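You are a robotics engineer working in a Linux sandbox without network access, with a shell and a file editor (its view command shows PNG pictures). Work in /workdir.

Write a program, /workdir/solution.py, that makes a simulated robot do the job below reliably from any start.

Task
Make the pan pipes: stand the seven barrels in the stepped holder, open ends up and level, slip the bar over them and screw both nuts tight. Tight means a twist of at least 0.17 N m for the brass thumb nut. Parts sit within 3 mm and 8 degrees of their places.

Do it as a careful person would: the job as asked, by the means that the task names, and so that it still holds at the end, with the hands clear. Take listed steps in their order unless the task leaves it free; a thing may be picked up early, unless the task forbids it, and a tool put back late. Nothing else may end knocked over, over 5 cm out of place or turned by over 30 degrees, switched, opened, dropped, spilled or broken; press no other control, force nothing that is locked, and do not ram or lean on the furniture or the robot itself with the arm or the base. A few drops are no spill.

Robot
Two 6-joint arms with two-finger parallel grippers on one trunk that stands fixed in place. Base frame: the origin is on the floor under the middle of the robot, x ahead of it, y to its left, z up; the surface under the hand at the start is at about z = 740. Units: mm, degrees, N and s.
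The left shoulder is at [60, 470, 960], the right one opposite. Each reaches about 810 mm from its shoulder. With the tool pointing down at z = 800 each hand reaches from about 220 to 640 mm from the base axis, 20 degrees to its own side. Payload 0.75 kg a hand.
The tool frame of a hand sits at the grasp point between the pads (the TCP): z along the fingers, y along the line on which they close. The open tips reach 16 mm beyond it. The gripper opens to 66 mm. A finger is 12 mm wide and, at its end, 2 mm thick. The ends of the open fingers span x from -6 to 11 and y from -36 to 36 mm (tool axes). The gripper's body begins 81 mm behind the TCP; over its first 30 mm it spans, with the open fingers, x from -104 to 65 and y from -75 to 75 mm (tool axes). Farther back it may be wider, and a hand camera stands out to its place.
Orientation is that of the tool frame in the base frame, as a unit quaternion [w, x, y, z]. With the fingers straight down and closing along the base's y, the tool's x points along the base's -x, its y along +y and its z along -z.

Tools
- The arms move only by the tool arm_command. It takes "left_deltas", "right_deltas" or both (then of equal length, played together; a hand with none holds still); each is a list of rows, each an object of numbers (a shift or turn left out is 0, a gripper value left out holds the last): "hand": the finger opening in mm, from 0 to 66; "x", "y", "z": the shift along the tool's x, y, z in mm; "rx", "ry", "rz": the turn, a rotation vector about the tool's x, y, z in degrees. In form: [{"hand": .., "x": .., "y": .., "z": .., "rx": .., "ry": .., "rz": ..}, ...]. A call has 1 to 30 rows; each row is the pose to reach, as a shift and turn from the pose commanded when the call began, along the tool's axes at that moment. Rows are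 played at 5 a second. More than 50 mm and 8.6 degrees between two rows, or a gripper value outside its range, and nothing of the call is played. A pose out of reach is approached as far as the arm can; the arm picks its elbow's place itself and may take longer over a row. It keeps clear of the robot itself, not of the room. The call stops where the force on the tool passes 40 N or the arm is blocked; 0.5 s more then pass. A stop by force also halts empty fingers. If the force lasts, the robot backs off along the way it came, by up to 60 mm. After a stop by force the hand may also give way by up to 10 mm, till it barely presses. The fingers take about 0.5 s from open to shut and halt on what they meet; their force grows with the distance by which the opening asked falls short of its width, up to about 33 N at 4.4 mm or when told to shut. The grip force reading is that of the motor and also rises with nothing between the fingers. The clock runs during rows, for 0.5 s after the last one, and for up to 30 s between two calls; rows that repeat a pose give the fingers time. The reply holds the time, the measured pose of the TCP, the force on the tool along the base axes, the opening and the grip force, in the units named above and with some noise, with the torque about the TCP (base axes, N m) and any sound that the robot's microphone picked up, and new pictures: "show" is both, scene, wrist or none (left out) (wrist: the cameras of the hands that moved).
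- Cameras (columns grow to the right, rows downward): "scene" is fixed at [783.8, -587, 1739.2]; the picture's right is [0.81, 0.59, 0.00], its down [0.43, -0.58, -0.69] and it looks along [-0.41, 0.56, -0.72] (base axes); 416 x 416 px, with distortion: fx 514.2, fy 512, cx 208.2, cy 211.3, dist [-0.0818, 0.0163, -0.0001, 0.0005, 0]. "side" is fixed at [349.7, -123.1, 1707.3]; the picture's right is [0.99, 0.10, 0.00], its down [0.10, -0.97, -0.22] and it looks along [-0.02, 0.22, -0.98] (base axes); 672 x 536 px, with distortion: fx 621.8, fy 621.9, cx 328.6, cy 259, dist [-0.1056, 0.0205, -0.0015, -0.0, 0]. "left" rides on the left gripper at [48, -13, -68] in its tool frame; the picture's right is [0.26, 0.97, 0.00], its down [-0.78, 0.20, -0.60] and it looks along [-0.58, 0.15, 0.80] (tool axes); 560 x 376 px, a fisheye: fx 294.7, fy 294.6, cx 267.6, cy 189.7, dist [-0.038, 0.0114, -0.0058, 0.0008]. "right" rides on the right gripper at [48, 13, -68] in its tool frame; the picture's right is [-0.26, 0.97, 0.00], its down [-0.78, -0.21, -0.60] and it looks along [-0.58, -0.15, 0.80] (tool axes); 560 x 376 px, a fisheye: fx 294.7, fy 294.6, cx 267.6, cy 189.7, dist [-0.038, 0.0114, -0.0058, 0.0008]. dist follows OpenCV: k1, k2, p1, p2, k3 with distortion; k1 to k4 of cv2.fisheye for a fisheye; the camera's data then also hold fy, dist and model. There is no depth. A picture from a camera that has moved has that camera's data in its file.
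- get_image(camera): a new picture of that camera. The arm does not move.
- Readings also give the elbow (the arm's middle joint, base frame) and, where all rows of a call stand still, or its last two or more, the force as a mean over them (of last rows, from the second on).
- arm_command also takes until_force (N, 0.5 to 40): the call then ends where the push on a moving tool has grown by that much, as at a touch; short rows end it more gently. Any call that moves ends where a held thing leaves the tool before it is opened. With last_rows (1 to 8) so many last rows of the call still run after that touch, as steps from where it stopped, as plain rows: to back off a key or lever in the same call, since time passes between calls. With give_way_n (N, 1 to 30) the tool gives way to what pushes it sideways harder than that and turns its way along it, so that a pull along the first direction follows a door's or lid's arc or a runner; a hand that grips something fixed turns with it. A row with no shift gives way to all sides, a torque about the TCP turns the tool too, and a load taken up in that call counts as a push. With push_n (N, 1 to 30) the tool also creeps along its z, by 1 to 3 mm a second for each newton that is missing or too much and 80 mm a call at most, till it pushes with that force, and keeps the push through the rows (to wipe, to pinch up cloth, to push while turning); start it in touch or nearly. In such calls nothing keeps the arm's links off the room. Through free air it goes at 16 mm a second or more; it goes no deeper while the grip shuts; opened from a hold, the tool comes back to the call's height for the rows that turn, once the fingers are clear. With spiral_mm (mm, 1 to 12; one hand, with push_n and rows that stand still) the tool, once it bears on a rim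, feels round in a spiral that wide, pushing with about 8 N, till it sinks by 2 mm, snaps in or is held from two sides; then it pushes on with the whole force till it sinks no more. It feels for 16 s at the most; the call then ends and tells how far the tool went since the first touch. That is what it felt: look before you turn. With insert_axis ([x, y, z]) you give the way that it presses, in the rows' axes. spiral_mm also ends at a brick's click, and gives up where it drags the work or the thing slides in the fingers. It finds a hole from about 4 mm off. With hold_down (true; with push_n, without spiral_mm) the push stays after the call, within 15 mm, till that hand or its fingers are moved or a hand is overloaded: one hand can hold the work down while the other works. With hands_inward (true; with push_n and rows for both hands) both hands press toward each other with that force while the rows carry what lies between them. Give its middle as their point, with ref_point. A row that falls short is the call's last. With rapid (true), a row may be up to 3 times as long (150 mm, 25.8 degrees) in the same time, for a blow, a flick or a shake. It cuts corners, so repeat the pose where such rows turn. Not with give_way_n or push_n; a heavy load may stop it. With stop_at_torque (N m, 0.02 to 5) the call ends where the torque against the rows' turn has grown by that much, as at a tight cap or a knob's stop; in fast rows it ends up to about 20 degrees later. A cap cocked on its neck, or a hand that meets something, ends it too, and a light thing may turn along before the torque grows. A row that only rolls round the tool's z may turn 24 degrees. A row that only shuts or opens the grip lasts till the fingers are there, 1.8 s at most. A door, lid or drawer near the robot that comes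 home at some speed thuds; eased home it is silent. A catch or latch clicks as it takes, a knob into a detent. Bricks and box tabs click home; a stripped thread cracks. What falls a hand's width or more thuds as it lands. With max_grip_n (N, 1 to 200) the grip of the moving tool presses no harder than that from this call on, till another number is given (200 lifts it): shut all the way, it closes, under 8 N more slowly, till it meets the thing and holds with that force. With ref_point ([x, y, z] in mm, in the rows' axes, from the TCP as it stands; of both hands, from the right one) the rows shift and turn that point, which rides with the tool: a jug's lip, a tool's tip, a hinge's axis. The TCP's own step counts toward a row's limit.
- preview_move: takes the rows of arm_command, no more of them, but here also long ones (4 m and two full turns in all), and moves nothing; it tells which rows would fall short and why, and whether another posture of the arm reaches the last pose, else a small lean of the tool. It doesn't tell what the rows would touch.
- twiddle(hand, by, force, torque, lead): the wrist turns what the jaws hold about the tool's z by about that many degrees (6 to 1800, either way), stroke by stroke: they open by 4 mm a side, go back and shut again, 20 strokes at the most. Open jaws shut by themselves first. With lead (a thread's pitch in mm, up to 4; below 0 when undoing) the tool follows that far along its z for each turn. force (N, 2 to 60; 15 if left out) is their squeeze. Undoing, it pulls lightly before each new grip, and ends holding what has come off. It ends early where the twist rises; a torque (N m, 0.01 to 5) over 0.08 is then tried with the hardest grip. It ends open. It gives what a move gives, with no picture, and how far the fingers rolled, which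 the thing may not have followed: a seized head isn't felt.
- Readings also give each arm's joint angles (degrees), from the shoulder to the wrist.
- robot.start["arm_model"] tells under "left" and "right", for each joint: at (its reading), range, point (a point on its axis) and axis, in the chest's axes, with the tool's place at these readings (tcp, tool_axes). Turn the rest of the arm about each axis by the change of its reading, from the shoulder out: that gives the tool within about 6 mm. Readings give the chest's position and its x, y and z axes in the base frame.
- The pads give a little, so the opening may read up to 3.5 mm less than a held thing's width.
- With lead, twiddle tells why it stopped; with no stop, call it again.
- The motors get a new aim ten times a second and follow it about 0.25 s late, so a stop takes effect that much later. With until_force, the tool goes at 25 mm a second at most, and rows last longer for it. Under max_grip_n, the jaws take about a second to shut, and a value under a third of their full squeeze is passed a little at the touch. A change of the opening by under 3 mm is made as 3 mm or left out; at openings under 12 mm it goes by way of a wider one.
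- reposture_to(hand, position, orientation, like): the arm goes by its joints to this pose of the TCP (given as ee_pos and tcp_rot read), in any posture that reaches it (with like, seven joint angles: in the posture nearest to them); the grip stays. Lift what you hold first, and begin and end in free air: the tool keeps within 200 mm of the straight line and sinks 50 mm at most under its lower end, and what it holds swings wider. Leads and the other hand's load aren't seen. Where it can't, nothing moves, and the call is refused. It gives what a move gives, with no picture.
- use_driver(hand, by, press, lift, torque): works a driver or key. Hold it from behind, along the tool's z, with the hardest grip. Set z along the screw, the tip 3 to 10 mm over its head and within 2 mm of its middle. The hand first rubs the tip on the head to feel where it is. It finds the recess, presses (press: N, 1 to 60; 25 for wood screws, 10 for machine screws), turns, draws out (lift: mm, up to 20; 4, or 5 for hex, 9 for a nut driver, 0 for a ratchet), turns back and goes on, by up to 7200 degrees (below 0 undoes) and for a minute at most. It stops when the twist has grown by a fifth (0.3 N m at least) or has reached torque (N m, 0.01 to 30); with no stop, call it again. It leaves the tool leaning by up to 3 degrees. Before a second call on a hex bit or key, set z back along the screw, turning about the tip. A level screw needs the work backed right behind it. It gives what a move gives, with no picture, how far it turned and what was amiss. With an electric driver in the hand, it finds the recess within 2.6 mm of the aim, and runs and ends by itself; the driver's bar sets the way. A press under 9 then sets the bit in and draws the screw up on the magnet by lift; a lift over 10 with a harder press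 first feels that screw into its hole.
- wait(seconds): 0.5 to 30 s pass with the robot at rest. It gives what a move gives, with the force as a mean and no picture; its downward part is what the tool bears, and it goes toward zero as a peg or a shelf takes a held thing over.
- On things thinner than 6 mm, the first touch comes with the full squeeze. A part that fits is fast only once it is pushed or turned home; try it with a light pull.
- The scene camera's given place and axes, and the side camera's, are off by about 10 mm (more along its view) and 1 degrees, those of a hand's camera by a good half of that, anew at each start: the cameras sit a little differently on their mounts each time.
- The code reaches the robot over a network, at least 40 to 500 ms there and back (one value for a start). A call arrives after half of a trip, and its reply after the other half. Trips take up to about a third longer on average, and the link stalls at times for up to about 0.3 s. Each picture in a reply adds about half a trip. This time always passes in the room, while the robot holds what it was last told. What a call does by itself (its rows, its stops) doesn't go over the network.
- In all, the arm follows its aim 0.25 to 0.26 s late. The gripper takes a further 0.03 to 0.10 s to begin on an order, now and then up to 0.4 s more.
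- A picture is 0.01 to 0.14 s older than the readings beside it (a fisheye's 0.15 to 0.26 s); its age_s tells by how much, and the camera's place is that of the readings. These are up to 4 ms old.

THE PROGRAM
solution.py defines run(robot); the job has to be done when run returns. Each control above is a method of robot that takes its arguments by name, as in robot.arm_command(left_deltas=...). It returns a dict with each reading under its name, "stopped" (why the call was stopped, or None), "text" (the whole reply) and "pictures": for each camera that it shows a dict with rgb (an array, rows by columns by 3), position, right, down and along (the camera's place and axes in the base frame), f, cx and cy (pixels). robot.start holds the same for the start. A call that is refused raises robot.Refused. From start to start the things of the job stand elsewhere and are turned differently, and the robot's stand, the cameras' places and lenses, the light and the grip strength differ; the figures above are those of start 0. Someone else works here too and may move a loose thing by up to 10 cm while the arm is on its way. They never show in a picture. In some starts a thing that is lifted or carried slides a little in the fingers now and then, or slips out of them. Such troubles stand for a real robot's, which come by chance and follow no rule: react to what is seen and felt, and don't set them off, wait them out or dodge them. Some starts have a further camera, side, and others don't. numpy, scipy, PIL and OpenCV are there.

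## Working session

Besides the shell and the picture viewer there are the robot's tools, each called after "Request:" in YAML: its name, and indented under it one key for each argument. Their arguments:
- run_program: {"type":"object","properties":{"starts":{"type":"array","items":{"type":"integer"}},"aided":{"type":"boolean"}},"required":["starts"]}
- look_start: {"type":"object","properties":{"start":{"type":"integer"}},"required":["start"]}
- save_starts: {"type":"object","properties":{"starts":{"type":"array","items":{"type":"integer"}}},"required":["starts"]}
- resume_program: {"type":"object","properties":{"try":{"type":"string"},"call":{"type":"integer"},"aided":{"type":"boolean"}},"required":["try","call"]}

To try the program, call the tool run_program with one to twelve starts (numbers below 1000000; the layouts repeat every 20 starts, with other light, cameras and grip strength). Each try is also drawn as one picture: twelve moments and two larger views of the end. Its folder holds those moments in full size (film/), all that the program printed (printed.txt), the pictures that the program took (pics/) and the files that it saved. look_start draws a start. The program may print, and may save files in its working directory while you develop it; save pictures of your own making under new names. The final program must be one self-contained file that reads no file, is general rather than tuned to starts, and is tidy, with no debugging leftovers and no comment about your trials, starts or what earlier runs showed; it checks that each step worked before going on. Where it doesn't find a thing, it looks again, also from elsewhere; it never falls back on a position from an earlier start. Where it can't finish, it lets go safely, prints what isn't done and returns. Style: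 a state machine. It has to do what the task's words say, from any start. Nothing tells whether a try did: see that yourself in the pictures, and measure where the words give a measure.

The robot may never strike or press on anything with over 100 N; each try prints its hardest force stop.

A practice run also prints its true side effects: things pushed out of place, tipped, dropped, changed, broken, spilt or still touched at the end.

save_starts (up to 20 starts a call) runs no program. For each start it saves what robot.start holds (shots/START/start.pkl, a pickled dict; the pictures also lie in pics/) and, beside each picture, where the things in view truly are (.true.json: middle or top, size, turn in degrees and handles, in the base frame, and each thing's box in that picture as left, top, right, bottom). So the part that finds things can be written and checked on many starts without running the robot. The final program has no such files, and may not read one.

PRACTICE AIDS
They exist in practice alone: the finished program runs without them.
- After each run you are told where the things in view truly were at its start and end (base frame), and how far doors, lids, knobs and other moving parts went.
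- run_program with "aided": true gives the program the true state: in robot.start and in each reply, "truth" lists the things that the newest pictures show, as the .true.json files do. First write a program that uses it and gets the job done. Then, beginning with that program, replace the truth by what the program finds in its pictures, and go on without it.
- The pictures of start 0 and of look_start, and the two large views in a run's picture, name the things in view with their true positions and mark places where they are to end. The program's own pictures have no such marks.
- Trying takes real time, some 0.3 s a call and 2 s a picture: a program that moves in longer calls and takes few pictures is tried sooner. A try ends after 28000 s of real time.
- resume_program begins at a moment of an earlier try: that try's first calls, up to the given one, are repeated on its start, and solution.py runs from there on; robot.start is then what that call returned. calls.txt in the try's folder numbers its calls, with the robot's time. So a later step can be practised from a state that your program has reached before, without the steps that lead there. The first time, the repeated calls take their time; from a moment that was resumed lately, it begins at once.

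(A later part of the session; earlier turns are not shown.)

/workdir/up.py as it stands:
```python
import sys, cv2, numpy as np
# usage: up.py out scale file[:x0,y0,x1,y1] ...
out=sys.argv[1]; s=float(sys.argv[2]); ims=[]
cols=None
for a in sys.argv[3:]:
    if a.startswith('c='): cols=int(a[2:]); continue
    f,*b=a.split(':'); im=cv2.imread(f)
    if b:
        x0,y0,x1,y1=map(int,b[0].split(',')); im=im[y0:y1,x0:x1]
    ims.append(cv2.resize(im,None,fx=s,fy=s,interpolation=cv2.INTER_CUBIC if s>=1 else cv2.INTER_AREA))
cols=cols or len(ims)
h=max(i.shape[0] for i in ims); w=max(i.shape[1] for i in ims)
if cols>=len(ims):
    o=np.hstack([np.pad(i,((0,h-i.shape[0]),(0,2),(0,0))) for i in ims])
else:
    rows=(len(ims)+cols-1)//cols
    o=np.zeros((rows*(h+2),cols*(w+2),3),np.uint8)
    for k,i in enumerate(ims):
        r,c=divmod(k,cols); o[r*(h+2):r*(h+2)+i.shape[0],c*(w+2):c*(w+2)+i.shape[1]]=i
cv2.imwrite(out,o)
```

Request:
run_program:
  starts: [916,959,1216,1237,1259,1261,1283,1305,1328,1350,1372,1394]
  aided: false

```text
start 916: the program ran to its end; ended at 1849 s after 609 calls; force stops 0; side effects: none; picture: runs/042_start916/film.png
truly, at the start (base frame, mm): red felt pen barrel middle [408.0, 255.0, 806.0], turned -90.0 degrees; orange felt pen barrel middle [348.0, -95.0, 800.0], turned -90.0 degrees; yellow felt pen barrel middle [408.0, -65.0, 794.0], turned -90.0 degrees; green felt pen barrel middle [408.0, 315.0, 792.0], turned -90.0 degrees; blue felt pen barrel middle [288.0, 225.0, 788.0], turned -90.0 degrees; purple felt pen barrel middle [348.0, 285.0, 784.0], turned -90.0 degrees; pink felt pen barrel middle [408.0, -125.0, 780.0], turned -90.0 degrees; slotted brown bar middle [298.0, 75.0, 763.0], turned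 -90.0 degrees; brass thumb nut middle [286.0, 282.0, 758.0], turned 50.0 degrees; brass thumb nut middle [277.0, -188.0, 747.0], turned 63.0 degrees; stepped pipe holder middle [393.0, 95.0, 806.0], turned -90.0 degrees; pan pipes kit board middle [348.0, 95.0, 758.0], turned -90.0 degrees
truly, at the end (base frame, mm): red felt pen barrel middle [393.0, 147.0, 814.0], turned -61.0 degrees; orange felt pen barrel middle [393.0, 130.0, 820.0], turned -90.0 degrees; yellow felt pen barrel middle [393.0, 112.0, 826.0], turned -135.0 degrees; green felt pen barrel middle [393.0, 96.0, 828.0], turned -58.0 degrees; blue felt pen barrel middle [393.0, 79.0, 832.0], turned 144.0 degrees; purple felt pen barrel middle [393.0, 62.0, 836.0], turned 85.0 degrees; pink felt pen barrel middle [393.0, 45.0, 840.0], turned -135.0 degrees; slotted brown bar middle [392.0, 95.0, 846.0], turned -90.0 degrees; brass thumb nut middle [393.0, 8.0, 857.0], turned 100.0 degrees; brass thumb nut middle [393.0, 184.0, 857.0], turned -53.0 degrees; orange t-shirt middle [644.0, -394.0, 776.0], its own corners (two of the hem, then the upper outer ends) [[648.0, -473.0, 745.0], [640.0, -401.0, 745.0], [742.0, -344.0, 745.0], [567.0, -449.0, 745.0]], the middle of its top edge [667.0, -310.0, 749.0], 20% lying open; white washing tub middle [653.0, -397.0, 780.0], turned 0.0 degrees
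left nut: tight; 3 strokes met 0.18 N m, after 6.2 turns
right nut: tight; 3 strokes met 0.18 N m, after 6.2 turns
The pan pipes are made.

start 959: the program ran to its end; ended at 1749 s after 578 calls; force stops 0; side effects: none; picture: runs/042_start959/film.png
truly, at the start (base frame, mm): red felt pen barrel middle [458.0, 305.0, 806.0], turned -90.0 degrees; orange felt pen barrel middle [398.0, -45.0, 800.0], turned -90.0 degrees; yellow felt pen barrel middle [458.0, -15.0, 794.0], turned -90.0 degrees; green felt pen barrel middle [458.0, 365.0, 792.0], turned -90.0 degrees; blue felt pen barrel middle [338.0, 275.0, 788.0], turned -90.0 degrees; purple felt pen barrel middle [398.0, 335.0, 784.0], turned -90.0 degrees; pink felt pen barrel middle [458.0, -75.0, 780.0], turned -90.0 degrees; slotted brown bar middle [348.0, 125.0, 763.0], turned -90.0 degrees; brass thumb nut middle [328.0, 345.0, 758.0], turned 90.0 degrees; brass thumb nut middle [437.0, -137.0, 747.0], turned -165.0 degrees; stepped pipe holder middle [443.0, 145.0, 806.0], turned -90.0 degrees; pan pipes kit board middle [398.0, 145.0, 758.0], turned -90.0 degrees
truly, at the end (base frame, mm): red felt pen barrel middle [443.0, 196.0, 814.0], turned 165.0 degrees; orange felt pen barrel middle [443.0, 180.0, 820.0], turned 61.0 degrees; yellow felt pen barrel middle [443.0, 162.0, 826.0], turned -136.0 degrees; green felt pen barrel middle [443.0, 145.0, 828.0], turned 148.0 degrees; blue felt pen barrel middle [443.0, 128.0, 832.0], turned -16.0 degrees; purple felt pen barrel middle [443.0, 111.0, 836.0], turned 106.0 degrees; pink felt pen barrel middle [443.0, 94.0, 840.0], turned -135.0 degrees; slotted brown bar middle [443.0, 145.0, 846.0], turned -90.0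 degrees; brass thumb nut middle [443.0, 233.0, 857.0], turned 125.0 degrees; brass thumb nut middle [443.0, 57.0, 857.0], turned 107.0 degrees; stepped pipe holder middle [443.0, 145.0, 806.0], turned -90.0 degrees
left nut: tight; 3 strokes met 0.18 N m, after 6.3 turns
right nut: tight; 3 strokes met 0.18 N m, after 6.2 turns
The pan pipes are made.

start 1216: the program ran to its end; ended at 1580 s after 578 calls; force stops 0; side effects: none; picture: runs/042_start1216/film.png
truly, at the start (base frame, mm): red felt pen barrel middle [408.0, 255.0, 806.0], turned -90.0 degrees; orange felt pen barrel middle [348.0, -95.0, 800.0], turned -90.0 degrees; yellow felt pen barrel middle [408.0, -65.0, 794.0], turned -90.0 degrees; green felt pen barrel middle [408.0, 315.0, 792.0], turned -90.0 degrees; blue felt pen barrel middle [288.0, 225.0, 788.0], turned -90.0 degrees; purple felt pen barrel middle [348.0, 285.0, 784.0], turned -90.0 degrees; pink felt pen barrel middle [408.0, -125.0, 780.0], turned -90.0 degrees; slotted brown bar middle [298.0, 75.0, 763.0], turned -90.0 degrees; brass thumb nut middle [286.0, 282.0, 758.0], turned 50.0 degrees; brass thumb nut middle [277.0, -188.0, 747.0], turned 63.0 degrees; stepped pipe holder middle [393.0, 95.0, 806.0], turned -90.0 degrees; pan pipes kit board middle [348.0, 95.0, 758.0], turned -90.0 degrees
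truly, at the end (base frame, mm): red felt pen barrel middle [393.0, 146.0, 814.0], turned -92.0 degrees; orange felt pen barrel middle [393.0, 130.0, 820.0], turned -92.0 degrees; yellow felt pen barrel middle [393.0, 112.0, 826.0], turned -136.0 degrees; green felt pen barrel middle [393.0, 95.0, 828.0], turned 107.0 degrees; blue felt pen barrel middle [393.0, 78.0, 832.0], turned -27.0 degrees; purple felt pen barrel middle [393.0, 62.0, 836.0], turned -105.0 degrees; pink felt pen barrel middle [393.0, 45.0, 840.0], turned -135.0 degrees; slotted brown bar middle [393.0, 95.0, 846.0], turned -90.0 degrees; brass thumb nut middle [394.0, 183.0, 857.0], turned -142.0 degrees; brass thumb nut middle [393.0, 7.0, 857.0], turned 155.0 degrees; orange t-shirt middle [644.0, -394.0, 776.0], its own corners (two of the hem, then the upper outer ends) [[648.0, -473.0, 745.0], [640.0, -401.0, 745.0], [742.0, -345.0, 745.0], [567.0, -449.0, 745.0]], the middle of its top edge [667.0, -310.0, 749.0], 20% lying open; white washing tub middle [653.0, -397.0, 780.0], turned 0.0 degrees
left nut: tight; 3 strokes met 0.18 N m, after 6.3 turns
right nut: tight; 3 strokes met 0.18 N m, after 6.3 turns
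The pan pipes are made.

start 1237: the program ran to its end; ended at 1723 s after 633 calls; force stops 0; side effects: none; picture: runs/042_start1237/film.png
truly, at the start (base frame, mm): red felt pen barrel middle [408.0, 205.0, 806.0], turned -90.0 degrees; orange felt pen barrel middle [348.0, -145.0, 800.0], turned -90.0 degrees; yellow felt pen barrel middle [408.0, -115.0, 794.0], turned -90.0 degrees; green felt pen barrel middle [408.0, 265.0, 792.0], turned -90.0 degrees; blue felt pen barrel middle [288.0, 175.0, 788.0], turned -90.0 degrees; purple felt pen barrel middle [348.0, 235.0, 784.0], turned -90.0 degrees; pink felt pen barrel middle [408.0, -175.0, 780.0], turned -90.0 degrees; slotted brown bar middle [298.0, 25.0, 763.0], turned -90.0 degrees; brass thumb nut middle [494.0, 188.0, 747.0], turned -76.0 degrees; brass thumb nut middle [372.0, -185.0, 758.0], turned -100.0 degrees; stepped pipe holder middle [393.0, 45.0, 806.0], turned -90.0 degrees; pan pipes kit board middle [348.0, 45.0, 758.0], turned -90.0 degrees
truly, at the end (base frame, mm): red felt pen barrel middle [393.0, 96.0, 814.0], turned 122.0 degrees; orange felt pen barrel middle [393.0, 79.0, 820.0], turned -178.0 degrees; yellow felt pen barrel middle [393.0, 62.0, 826.0], turned -165.0 degrees; green felt pen barrel middle [393.0, 45.0, 828.0], turned -75.0 degrees; blue felt pen barrel middle [393.0, 28.0, 832.0], turned 14.0 degrees; purple felt pen barrel middle [393.0, 11.0, 836.0], turned -90.0 degrees; pink felt pen barrel middle [393.0, -6.0, 840.0], turned -138.0 degrees; slotted brown bar middle [392.0, 44.0, 846.0], turned -90.0 degrees; brass thumb nut middle [393.0, 133.0, 857.0], turned 46.0 degrees; brass thumb nut middle [393.0, -43.0, 857.0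], turned 72.0 degrees; orange t-shirt middle [644.0, -444.0, 776.0], its own corners (two of the hem, then the upper outer ends) [[648.0, -523.0, 745.0], [640.0, -451.0, 745.0], [742.0, -394.0, 745.0], [567.0, -499.0, 745.0]], the middle of its top edge [667.0, -360.0, 749.0], 20% lying open; white washing tub middle [653.0, -447.0, 780.0], turned 0.0 degrees
left nut: tight; 3 strokes met 0.18 N m, after 6.3 turns
right nut: tight; 3 strokes met 0.18 N m, after 6.2 turns
The pan pipes are made.

start 1259: the program ran to its end; ended at 1668 s after 617 calls; force stops 0; side effects: none; picture: runs/042_start1259/film.png
truly, at the start (base frame, mm): red felt pen barrel middle [458.0, 305.0, 806.0], turned -90.0 degrees; orange felt pen barrel middle [398.0, -45.0, 800.0], turned -90.0 degrees; yellow felt pen barrel middle [458.0, -15.0, 794.0], turned -90.0 degrees; green felt pen barrel middle [458.0, 365.0, 792.0], turned -90.0 degrees; blue felt pen barrel middle [338.0, 275.0, 788.0], turned -90.0 degrees; purple felt pen barrel middle [398.0, 335.0, 784.0], turned -90.0 degrees; pink felt pen barrel middle [458.0, -75.0, 780.0], turned -90.0 degrees; slotted brown bar middle [348.0, 125.0, 763.0], turned -90.0 degrees; brass thumb nut middle [328.0, 345.0, 758.0], turned 90.0 degrees; brass thumb nut middle [437.0, -137.0, 747.0], turned -165.0 degrees; stepped pipe holder middle [443.0, 145.0, 806.0], turned -90.0 degrees; pan pipes kit board middle [398.0, 145.0, 758.0], turned -90.0 degrees
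truly, at the end (base frame, mm): red felt pen barrel middle [443.0, 197.0, 814.0], turned 105.0 degrees; orange felt pen barrel middle [443.0, 179.0, 820.0], turned 45.0 degrees; yellow felt pen barrel middle [443.0, 163.0, 826.0], turned -136.0 degrees; green felt pen barrel middle [443.0, 145.0, 828.0], turned 88.0 degrees; blue felt pen barrel middle [443.0, 129.0, 832.0], turned -105.0 degrees; purple felt pen barrel middle [443.0, 112.0, 836.0], turned -93.0 degrees; pink felt pen barrel middle [443.0, 94.0, 840.0], turned -115.0 degrees; slotted brown bar middle [443.0, 145.0, 846.0], turned -90.0 degrees; brass thumb nut middle [443.0, 233.0, 857.0], turned -175.0 degrees; brass thumb nut middle [443.0, 57.0, 857.0], turned 80.0 degrees; stepped pipe holder middle [443.0, 145.0, 806.0], turned -90.0 degrees
pink: it did not go in
pink: it did not go in
left nut: tight; 3 strokes met 0.18 N m, after 6.3 turns
right nut: tight; 3 strokes met 0.18 N m, after 6.3 turns
The pan pipes are made.

start 1261: the program ran to its end; ended at 1515 s after 553 calls; force stops 0; side effects: none; picture: runs/042_start1261/film.png
truly, at the start (base frame, mm): red felt pen barrel middle [458.0, 205.0, 806.0], turned -90.0 degrees; orange felt pen barrel middle [398.0, -145.0, 800.0], turned -90.0 degrees; yellow felt pen barrel middle [458.0, -115.0, 794.0], turned -90.0 degrees; green felt pen barrel middle [458.0, 265.0, 792.0], turned -90.0 degrees; blue felt pen barrel middle [338.0, 175.0, 788.0], turned -90.0 degrees; purple felt pen barrel middle [398.0, 235.0, 784.0], turned -90.0 degrees; pink felt pen barrel middle [458.0, -175.0, 780.0], turned -90.0 degrees; slotted brown bar middle [348.0, 25.0, 763.0], turned -90.0 degrees; brass thumb nut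 middle [497.0, 234.0, 758.0], turned -176.0 degrees; brass thumb nut middle [342.0, -214.0, 758.0], turned -142.0 degrees; stepped pipe holder middle [443.0, 45.0, 806.0], turned -90.0 degrees; pan pipes kit board middle [398.0, 45.0, 758.0], turned -90.0 degrees
truly, at the end (base frame, mm): red felt pen barrel middle [443.0, 95.0, 814.0], turned -15.0 degrees; orange felt pen barrel middle [443.0, 79.0, 820.0], turned -135.0 degrees; yellow felt pen barrel middle [443.0, 61.0, 826.0], turned -105.0 degrees; green felt pen barrel middle [443.0, 44.0, 828.0], turned -45.0 degrees; blue felt pen barrel middle [443.0, 27.0, 832.0], turned -75.0 degrees; purple felt pen barrel middle [443.0, 10.0, 836.0], turned -76.0 degrees; pink felt pen barrel middle [443.0, -6.0, 840.0], turned -135.0 degrees; slotted brown bar middle [443.0, 45.0, 846.0], turned -90.0 degrees; brass thumb nut middle [443.0, 133.0, 857.0], turned -114.0 degrees; brass thumb nut middle [443.0, -43.0, 857.0], turned -45.0 degrees; orange t-shirt middle [694.0, -444.0, 776.0], its own corners (two of the hem, then the upper outer ends) [[698.0, -523.0, 745.0], [690.0, -451.0, 745.0], [792.0, -395.0, 745.0], [617.0, -499.0, 745.0]], the middle of its top edge [717.0, -360.0, 749.0], 20% lying open
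left nut: tight; 3 strokes met 0.18 N m, after 6.3 turns
right nut: tight; 3 strokes met 0.18 N m, after 6.2 turns
The pan pipes are made.

start 1283: the program ran to its end; ended at 1729 s after 651 calls; force stops 0; side effects: none; picture: runs/042_start1283/film.png
truly, at the start (base frame, mm): red felt pen barrel middle [408.0, 205.0, 806.0], turned -90.0 degrees; orange felt pen barrel middle [348.0, -145.0, 800.0], turned -90.0 degrees; yellow felt pen barrel middle [408.0, -115.0, 794.0], turned -90.0 degrees; green felt pen barrel middle [408.0, 265.0, 792.0], turned -90.0 degrees; blue felt pen barrel middle [288.0, 175.0, 788.0], turned -90.0 degrees; purple felt pen barrel middle [348.0, 235.0, 784.0], turned -90.0 degrees; pink felt pen barrel middle [408.0, -175.0, 780.0], turned -90.0 degrees; slotted brown bar middle [298.0, 25.0, 763.0], turned -90.0 degrees; brass thumb nut middle [300.0, 236.0, 758.0], turned -54.0 degrees; brass thumb nut middle [285.0, -249.0, 747.0], turned 85.0 degrees; stepped pipe holder middle [393.0, 45.0, 806.0], turned -90.0 degrees; pan pipes kit board middle [348.0, 45.0, 758.0], turned -90.0 degrees
truly, at the end (base frame, mm): red felt pen barrel middle [394.0, 95.0, 814.0], turned -45.0 degrees; orange felt pen barrel middle [394.0, 78.0, 820.0], turned -167.0 degrees; yellow felt pen barrel middle [393.0, 61.0, 826.0], turned 14.0 degrees; green felt pen barrel middle [393.0, 44.0, 828.0], turned -65.0 degrees; blue felt pen barrel middle [393.0, 27.0, 832.0], turned 14.0 degrees; purple felt pen barrel middle [393.0, 10.0, 836.0], turned -106.0 degrees; pink felt pen barrel middle [393.0, -7.0, 840.0], turned -136.0 degrees; slotted brown bar middle [393.0, 44.0, 846.0], turned -90.0 degrees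; brass thumb nut middle [394.0, 132.0, 857.0], turned -48.0 degrees; brass thumb nut middle [393.0, -44.0, 857.0], turned 1.0 degrees; orange t-shirt middle [644.0, -444.0, 776.0], its own corners (two of the hem, then the upper outer ends) [[648.0, -523.0, 745.0], [640.0, -451.0, 745.0], [742.0, -395.0, 745.0], [567.0, -499.0, 745.0]], the middle of its top edge [667.0, -360.0, 749.0], 20% lying open; white washing tub middle [653.0, -447.0, 780.0], turned 0.0 degrees
bar: it did not go in
bar: it did not go in
bar: it did not go in
left nut: tight; 3 strokes met 0.18 N m, after 6.2 turns
right nut: tight; 3 strokes met 0.18 N m, after 6.2 turns
The pan pipes are made.

start 1305: the program ran to its end; ended at 1606 s after 592 calls; force stops 0; side effects: none; picture: runs/042_start1305/film.png
truly, at the start (base frame, mm): red felt pen barrel middle [408.0, 205.0, 806.0], turned -90.0 degrees; orange felt pen barrel middle [348.0, -145.0, 800.0], turned -90.0 degrees; yellow felt pen barrel middle [408.0, -115.0, 794.0], turned -90.0 degrees; green felt pen barrel middle [408.0, 265.0, 792.0], turned -90.0 degrees; blue felt pen barrel middle [288.0, 175.0, 788.0], turned -90.0 degrees; purple felt pen barrel middle [348.0, 235.0, 784.0], turned -90.0 degrees; pink felt pen barrel middle [408.0, -175.0, 780.0], turned -90.0 degrees; slotted brown bar middle [298.0, 25.0, 763.0], turned -90.0 degrees; brass thumb nut middle [291.0, 245.0, 758.0], turned -12.0 degrees; brass thumb nut middle [308.0, -203.0, 758.0], turned 36.0 degrees; stepped pipe holder middle [393.0, 45.0, 806.0], turned -90.0 degrees; pan pipes kit board middle [348.0, 45.0, 758.0], turned -90.0 degrees
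truly, at the end (base frame, mm): red felt pen barrel middle [393.0, 96.0, 814.0], turned 162.0 degrees; orange felt pen barrel middle [393.0, 79.0, 820.0], turned -152.0 degrees; yellow felt pen barrel middle [393.0, 62.0, 826.0], turned 58.0 degrees; green felt pen barrel middle [393.0, 45.0, 828.0], turned -122.0 degrees; blue felt pen barrel middle [393.0, 28.0, 832.0], turned -44.0 degrees; purple felt pen barrel middle [393.0, 11.0, 836.0], turned -74.0 degrees; pink felt pen barrel middle [393.0, -6.0, 840.0], turned -104.0 degrees; slotted brown bar middle [392.0, 45.0, 846.0], turned -90.0 degrees; brass thumb nut middle [393.0, -43.0, 857.0], turned 125.0 degrees; brass thumb nut middle [393.0, 133.0, 857.0], turned 177.0 degrees; orange t-shirt middle [644.0, -444.0, 776.0], its own corners (two of the hem, then the upper outer ends) [[648.0, -523.0, 745.0], [640.0, -451.0, 745.0], [742.0, -394.0, 745.0], [567.0, -499.0, 745.0]], the middle of its top edge [667.0, -360.0, 749.0], 20% lying open; white washing tub middle [653.0, -447.0, 780.0], turned 0.0 degrees
orange: it did not go in
left nut: tight; 3 strokes met 0.18 N m, after 6.2 turns
right nut: tight; 3 strokes met 0.18 N m, after 6.3 turns
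The pan pipes are made.

start 1328: the program ran to its end; ended at 1703 s after 627 calls; force stops 0; side effects: none; picture: runs/042_start1328/film.png
truly, at the start (base frame, mm): red felt pen barrel middle [458.0, 305.0, 806.0], turned -90.0 degrees; orange felt pen barrel middle [398.0, -45.0, 800.0], turned -90.0 degrees; yellow felt pen barrel middle [458.0, -15.0, 794.0], turned -90.0 degrees; green felt pen barrel middle [458.0, 365.0, 792.0], turned -90.0 degrees; blue felt pen barrel middle [338.0, 275.0, 788.0], turned -90.0 degrees; purple felt pen barrel middle [398.0, 335.0, 784.0], turned -90.0 degrees; pink felt pen barrel middle [458.0, -75.0, 780.0], turned -90.0 degrees; slotted brown bar middle [348.0, 125.0, 763.0], turned -90.0 degrees; brass thumb nut middle [322.0, 325.0, 758.0], turned -87.0 degrees; brass thumb nut middle [363.0, -84.0, 758.0], turned -2.0 degrees; stepped pipe holder middle [443.0, 145.0, 806.0], turned -90.0 degrees; pan pipes kit board middle [398.0, 145.0, 758.0], turned -90.0 degrees
truly, at the end (base frame, mm): red felt pen barrel middle [443.0, 197.0, 814.0], turned -118.0 degrees; orange felt pen barrel middle [443.0, 179.0, 820.0], turned 63.0 degrees; yellow felt pen barrel middle [443.0, 163.0, 826.0], turned 45.0 degrees; green felt pen barrel middle [443.0, 146.0, 828.0], turned -105.0 degrees; blue felt pen barrel middle [443.0, 128.0, 832.0], turned -147.0 degrees; purple felt pen barrel middle [443.0, 112.0, 836.0], turned 125.0 degrees; pink felt pen barrel middle [443.0, 95.0, 840.0], turned -122.0 degrees; slotted brown bar middle [443.0, 145.0, 846.0], turned -90.0 degrees; brass thumb nut middle [443.0, 57.0, 857.0], turned 157.0 degrees; brass thumb nut middle [443.0, 233.0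, 857.0], turned -131.0 degrees; stepped pipe holder middle [443.0, 145.0, 806.0], turned -90.0 degrees; pan pipes kit board middle [398.0, 145.0, 758.0], turned -90.0 degrees
bar: it did not go in
left nut: tight; 3 strokes met 0.18 N m, after 6.3 turns
right nut: tight; 3 strokes met 0.18 N m, after 6.4 turns
The pan pipes are made.

start 1350: the program ran to its end; ended at 1642 s after 585 calls; force stops 0; side effects: none; picture: runs/042_start1350/film.png
truly, at the start (base frame, mm): red felt pen barrel middle [408.0, 255.0, 806.0], turned -90.0 degrees; orange felt pen barrel middle [348.0, -95.0, 800.0], turned -90.0 degrees; yellow felt pen barrel middle [408.0, -65.0, 794.0], turned -90.0 degrees; green felt pen barrel middle [408.0, 315.0, 792.0], turned -90.0 degrees; blue felt pen barrel middle [288.0, 225.0, 788.0], turned -90.0 degrees; purple felt pen barrel middle [348.0, 285.0, 784.0], turned -90.0 degrees; pink felt pen barrel middle [408.0, -125.0, 780.0], turned -90.0 degrees; slotted brown bar middle [298.0, 75.0, 763.0], turned -90.0 degrees; brass thumb nut middle [270.0, 288.0, 758.0], turned 119.0 degrees; brass thumb nut middle [497.0, -123.0, 747.0], turned -67.0 degrees; stepped pipe holder middle [393.0, 95.0, 806.0], turned -90.0 degrees; pan pipes kit board middle [348.0, 95.0, 758.0], turned -90.0 degrees
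truly, at the end (base frame, mm): red felt pen barrel middle [393.0, 147.0, 814.0], turned -45.0 degrees; orange felt pen barrel middle [394.0, 130.0, 820.0], turned -105.0 degrees; yellow felt pen barrel middle [394.0, 113.0, 826.0], turned -135.0 degrees; green felt pen barrel middle [393.0, 96.0, 828.0], turned 121.0 degrees; blue felt pen barrel middle [393.0, 79.0, 832.0], turned -89.0 degrees; purple felt pen barrel middle [394.0, 62.0, 836.0], turned -45.0 degrees; pink felt pen barrel middle [393.0, 45.0, 840.0], turned -153.0 degrees; slotted brown bar middle [393.0, 95.0, 846.0], turned -90.0 degrees; brass thumb nut middle [393.0, 183.0, 857.0], turned -149.0 degrees; brass thumb nut middle [393.0, 7.0, 857.0], turned -3.0 degrees; orange t-shirt middle [644.0, -394.0, 776.0], its own corners (two of the hem, then the upper outer ends) [[648.0, -473.0, 745.0], [640.0, -401.0, 745.0], [742.0, -345.0, 745.0], [567.0, -449.0, 745.0]], the middle of its top edge [667.0, -310.0, 749.0], 20% lying open; white washing tub middle [653.0, -397.0, 780.0], turned 0.0 degrees
left nut: tight; 3 strokes met 0.18 N m, after 6.3 turns
right nut: it is not where it should be
right nut: tight; 3 strokes met 0.18 N m, after 6.2 turns
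The pan pipes are made.

start 1372: the program ran to its end; ended at 1776 s after 689 calls; force stops 0; side effects: none; picture: runs/042_start1372/film.png
truly, at the start (base frame, mm): red felt pen barrel middle [508.0, 205.0, 806.0], turned -90.0 degrees; orange felt pen barrel middle [448.0, -145.0, 800.0], turned -90.0 degrees; yellow felt pen barrel middle [508.0, -115.0, 794.0], turned -90.0 degrees; green felt pen barrel middle [508.0, 265.0, 792.0], turned -90.0 degrees; blue felt pen barrel middle [388.0, 175.0, 788.0], turned -90.0 degrees; purple felt pen barrel middle [448.0, 235.0, 784.0], turned -90.0 degrees; pink felt pen barrel middle [508.0, -175.0, 780.0], turned -90.0 degrees; slotted brown bar middle [398.0, 25.0, 763.0], turned -90.0 degrees; brass thumb nut middle [378.0, 245.0, 758.0], turned 90.0 degrees; brass thumb nut middle [358.0, -195.0, 758.0], turned -13.0 degrees; stepped pipe holder middle [493.0, 45.0, 806.0], turned -90.0 degrees; pan pipes kit board middle [448.0, 45.0, 758.0], turned -90.0 degrees
truly, at the end (base frame, mm): red felt pen barrel middle [493.0, 96.0, 814.0], turned -31.0 degrees; orange felt pen barrel middle [493.0, 79.0, 820.0], turned -135.0 degrees; yellow felt pen barrel middle [493.0, 62.0, 826.0], turned -122.0 degrees; green felt pen barrel middle [493.0, 45.0, 828.0], turned -45.0 degrees; blue felt pen barrel middle [493.0, 28.0, 832.0], turned -62.0 degrees; purple felt pen barrel middle [493.0, 11.0, 836.0], turned -75.0 degrees; pink felt pen barrel middle [493.0, -6.0, 840.0], turned -128.0 degrees; slotted brown bar middle [493.0, 45.0, 846.0], turned -90.0 degrees; brass thumb nut middle [493.0, 133.0, 857.0], turned 21.0 degrees; brass thumb nut middle [493.0, -43.0, 857.0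], turned -161.0 degrees
left nut: tight; 3 strokes met 0.18 N m, after 6.3 turns
right nut: tight; 3 strokes met 0.18 N m, after 6.3 turns
The pan pipes are made.

start 1394: the program ran to its end; ended at 1769 s after 630 calls; force stops 0; side effects: none; picture: runs/042_start1394/film.png
truly, at the start (base frame, mm): red felt pen barrel middle [458.0, 205.0, 806.0], turned -90.0 degrees; orange felt pen barrel middle [398.0, -145.0, 800.0], turned -90.0 degrees; yellow felt pen barrel middle [458.0, -115.0, 794.0], turned -90.0 degrees; green felt pen barrel middle [458.0, 265.0, 792.0], turned -90.0 degrees; blue felt pen barrel middle [338.0, 175.0, 788.0], turned -90.0 degrees; purple felt pen barrel middle [398.0, 235.0, 784.0], turned -90.0 degrees; pink felt pen barrel middle [458.0, -175.0, 780.0], turned -90.0 degrees; slotted brown bar middle [348.0, 25.0, 763.0], turned -90.0 degrees; brass thumb nut middle [328.0, 245.0, 758.0], turned 90.0 degrees; brass thumb nut middle [363.0, -211.0, 758.0], turned 53.0 degrees; stepped pipe holder middle [443.0, 45.0, 806.0], turned -90.0 degrees; pan pipes kit board middle [398.0, 45.0, 758.0], turned -90.0 degrees
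truly, at the end (base frame, mm): red felt pen barrel middle [444.0, 97.0, 814.0], turned -34.0 degrees; orange felt pen barrel middle [444.0, 80.0, 820.0], turned -133.0 degrees; yellow felt pen barrel middle [443.0, 63.0, 826.0], turned -135.0 degrees; green felt pen barrel middle [443.0, 46.0, 828.0], turned -75.0 degrees; blue felt pen barrel middle [443.0, 29.0, 832.0], turned -12.0 degrees; purple felt pen barrel middle [443.0, 12.0, 836.0], turned -76.0 degrees; pink felt pen barrel middle [443.0, -5.0, 840.0], turned -165.0 degrees; slotted brown bar middle [443.0, 46.0, 846.0], turned -90.0 degrees; brass thumb nut middle [443.0, 133.0, 857.0], turned 36.0 degrees; brass thumb nut middle [443.0, -43.0, 857.0], turned -43.0 degrees; orange t-shirt middle [694.0, -444.0, 776.0], its own corners (two of the hem, then the upper outer ends) [[698.0, -523.0, 745.0], [690.0, -451.0, 745.0], [792.0, -395.0, 745.0], [617.0, -499.0, 745.0]], the middle of its top edge [717.0, -360.0, 749.0], 20% lying open
left nut: tight; 3 strokes met 0.18 N m, after 6.4 turns
right nut: tight; 3 strokes met 0.18 N m, after 6.5 turns
The pan pipes are made.
```

```bash
cd /workdir; cat tmp/endview.py; python3 tmp/endview.py 042_start1216 042_start1237 042_start1259 042_start1261 042_start1283 042_start1305 042_start1328 042_start1350 042_start1372 042_start1394 042_start916 042_start959; ls runs/042_start1216/film
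```

```text
import sys,glob,json,os,subprocess,numpy as np,re
# for each run: the latest wrist picture that looks best at the barrels' tops
B={0:(398,95),9:(398,95),11:(398,95),1:(398,45),6:(398,45),13:(398,45),14:(398,45),2:(448,45),12:(448,45),15:(448,45),3:(348,45),5:(348,45),7:(348,45),17:(348,45),4:(398,145),8:(398,145),19:(398,145),10:(348,95),16:(348,95),18:(348,95)}
out=[]
for r in sys.argv[1:]:
    b=B[int(r.split('start')[1])%20]; c=np.array([b[0]+45,b[1],869.]); fs=sorted(glob.glob(f'runs/{r}/pics/*_left.json')+glob.glob(f'runs/{r}/pics/*_right.json'),key=lambda f:int(os.path.basename(f).split('_')[0])); best=(-9,)
    for f in fs[len(fs)*35//100:]:
        d=json.load(open(f)); v=c-np.array(d['position']); dist=np.linalg.norm(v); v/=dist
        s=v@np.array(d['along'])-.3*(v@np.array(d['down']))-.6*v[2]-dist/1500
        if s>best[0]: best=(s,f[:-4]+'png')
    out.append(best[1])
print(out); subprocess.run(['python3','up.py','v/a.png','0.8',*out,'c=3'])
['runs/042_start1216/pics/266_left.png', 'runs/042_start1237/pics/222_left.png', 'runs/042_start1259/pics/298_left.png', 'runs/042_start1261/pics/283_left.png', 'runs/042_start1283/pics/230_left.png', 'runs/042_start1305/pics/225_left.png', 'runs/042_start1328/pics/218_left.png', 'runs/042_start1350/pics/268_left.png', 'runs/042_start1372/pics/302_left.png', 'runs/042_start1394/pics/289_left.png', 'runs/042_start916/pics/301_left.png', 'runs/042_start959/pics/220_left.png']
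00_0s.png
01_53s.png
02_91s.png
03_149s.png
04_240s.png
05_372s.png
06_517s.png
07_716s.png
08_898s.png
09_1109s.png
10_1297s.png
11_1580s.png
```

View /workdir/v/a.png

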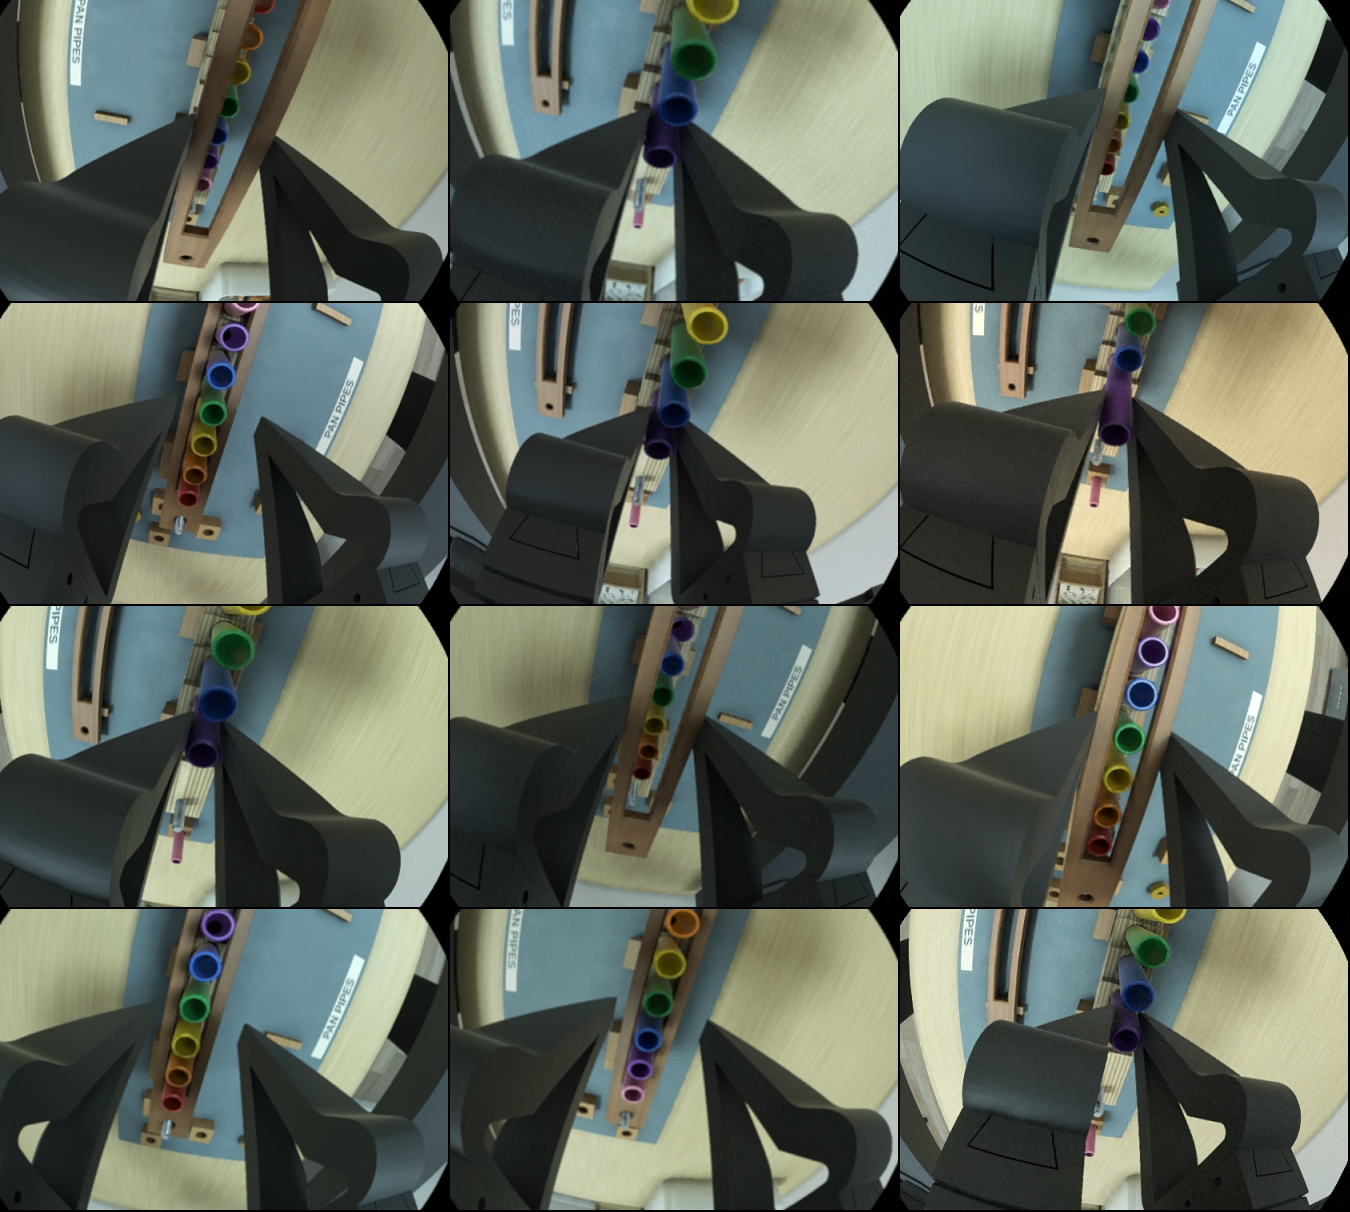

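View /workdir/runs/042_start1283/film.png

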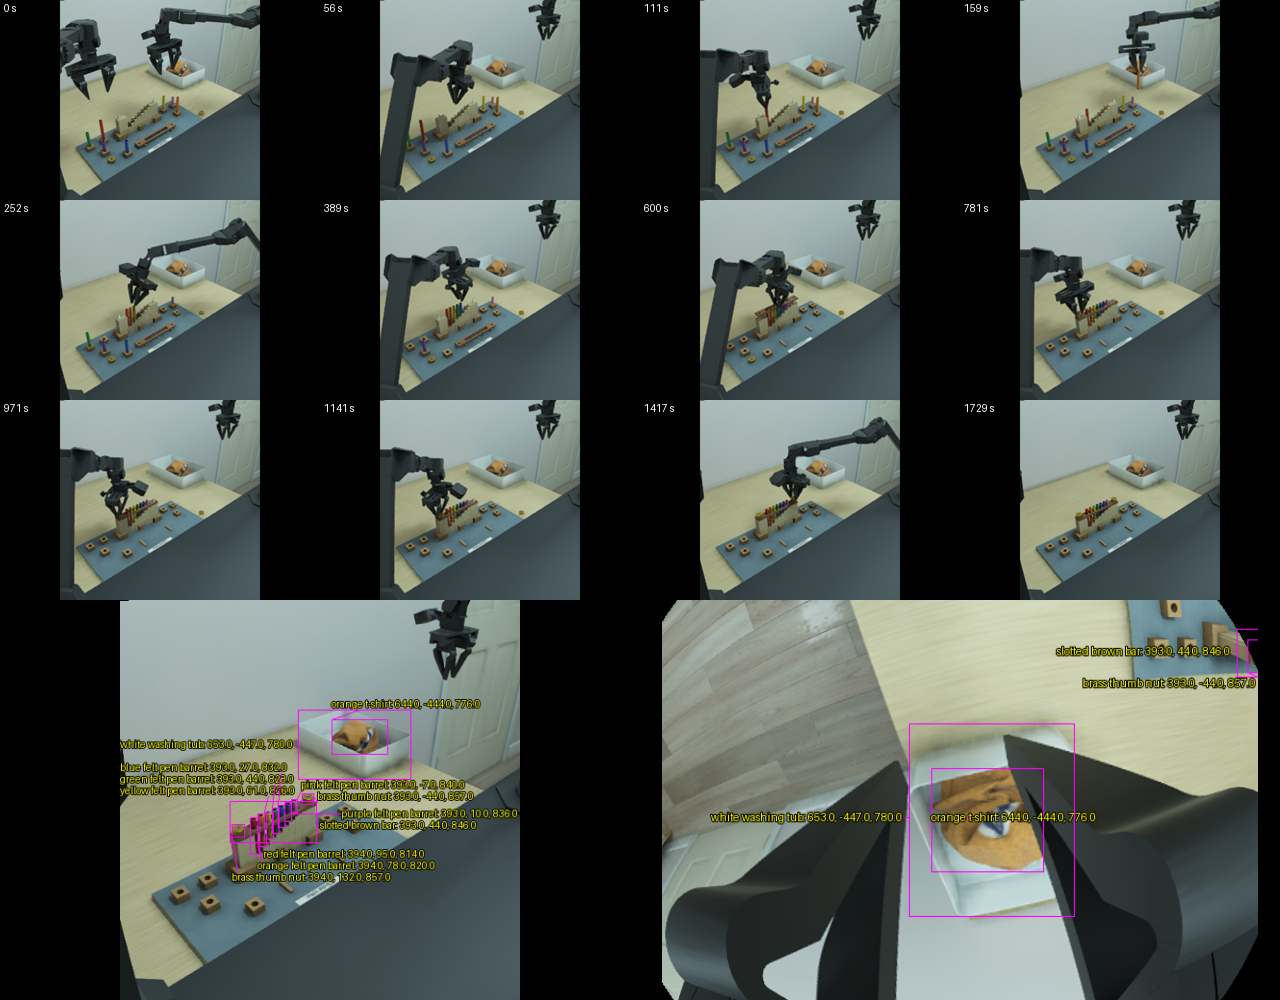

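```bash
cd /workdir; sed -i 's/fs\[len(fs)\*35\/\/100:\]/fs[len(fs)*int(os.environ.get("FROM",35))\/\/100:]/' tmp/endview.py; FROM=47 python3 tmp/endview.py 042_start1237 042_start1283 042_start1305 042_start1328 042_start959 042_start1216; cp v/a.png v/b.png; python3 up.py v/a.png 0.8 $(for d in runs/042_start*; do ls $d/film/11_*; done) c=4
```

```text
['runs/042_start1237/pics/274_left.png', 'runs/042_start1283/pics/346_left.png', 'runs/042_start1305/pics/281_left.png', 'runs/042_start1328/pics/285_left.png', 'runs/042_start959/pics/277_left.png', 'runs/042_start1216/pics/266_left.png']
```

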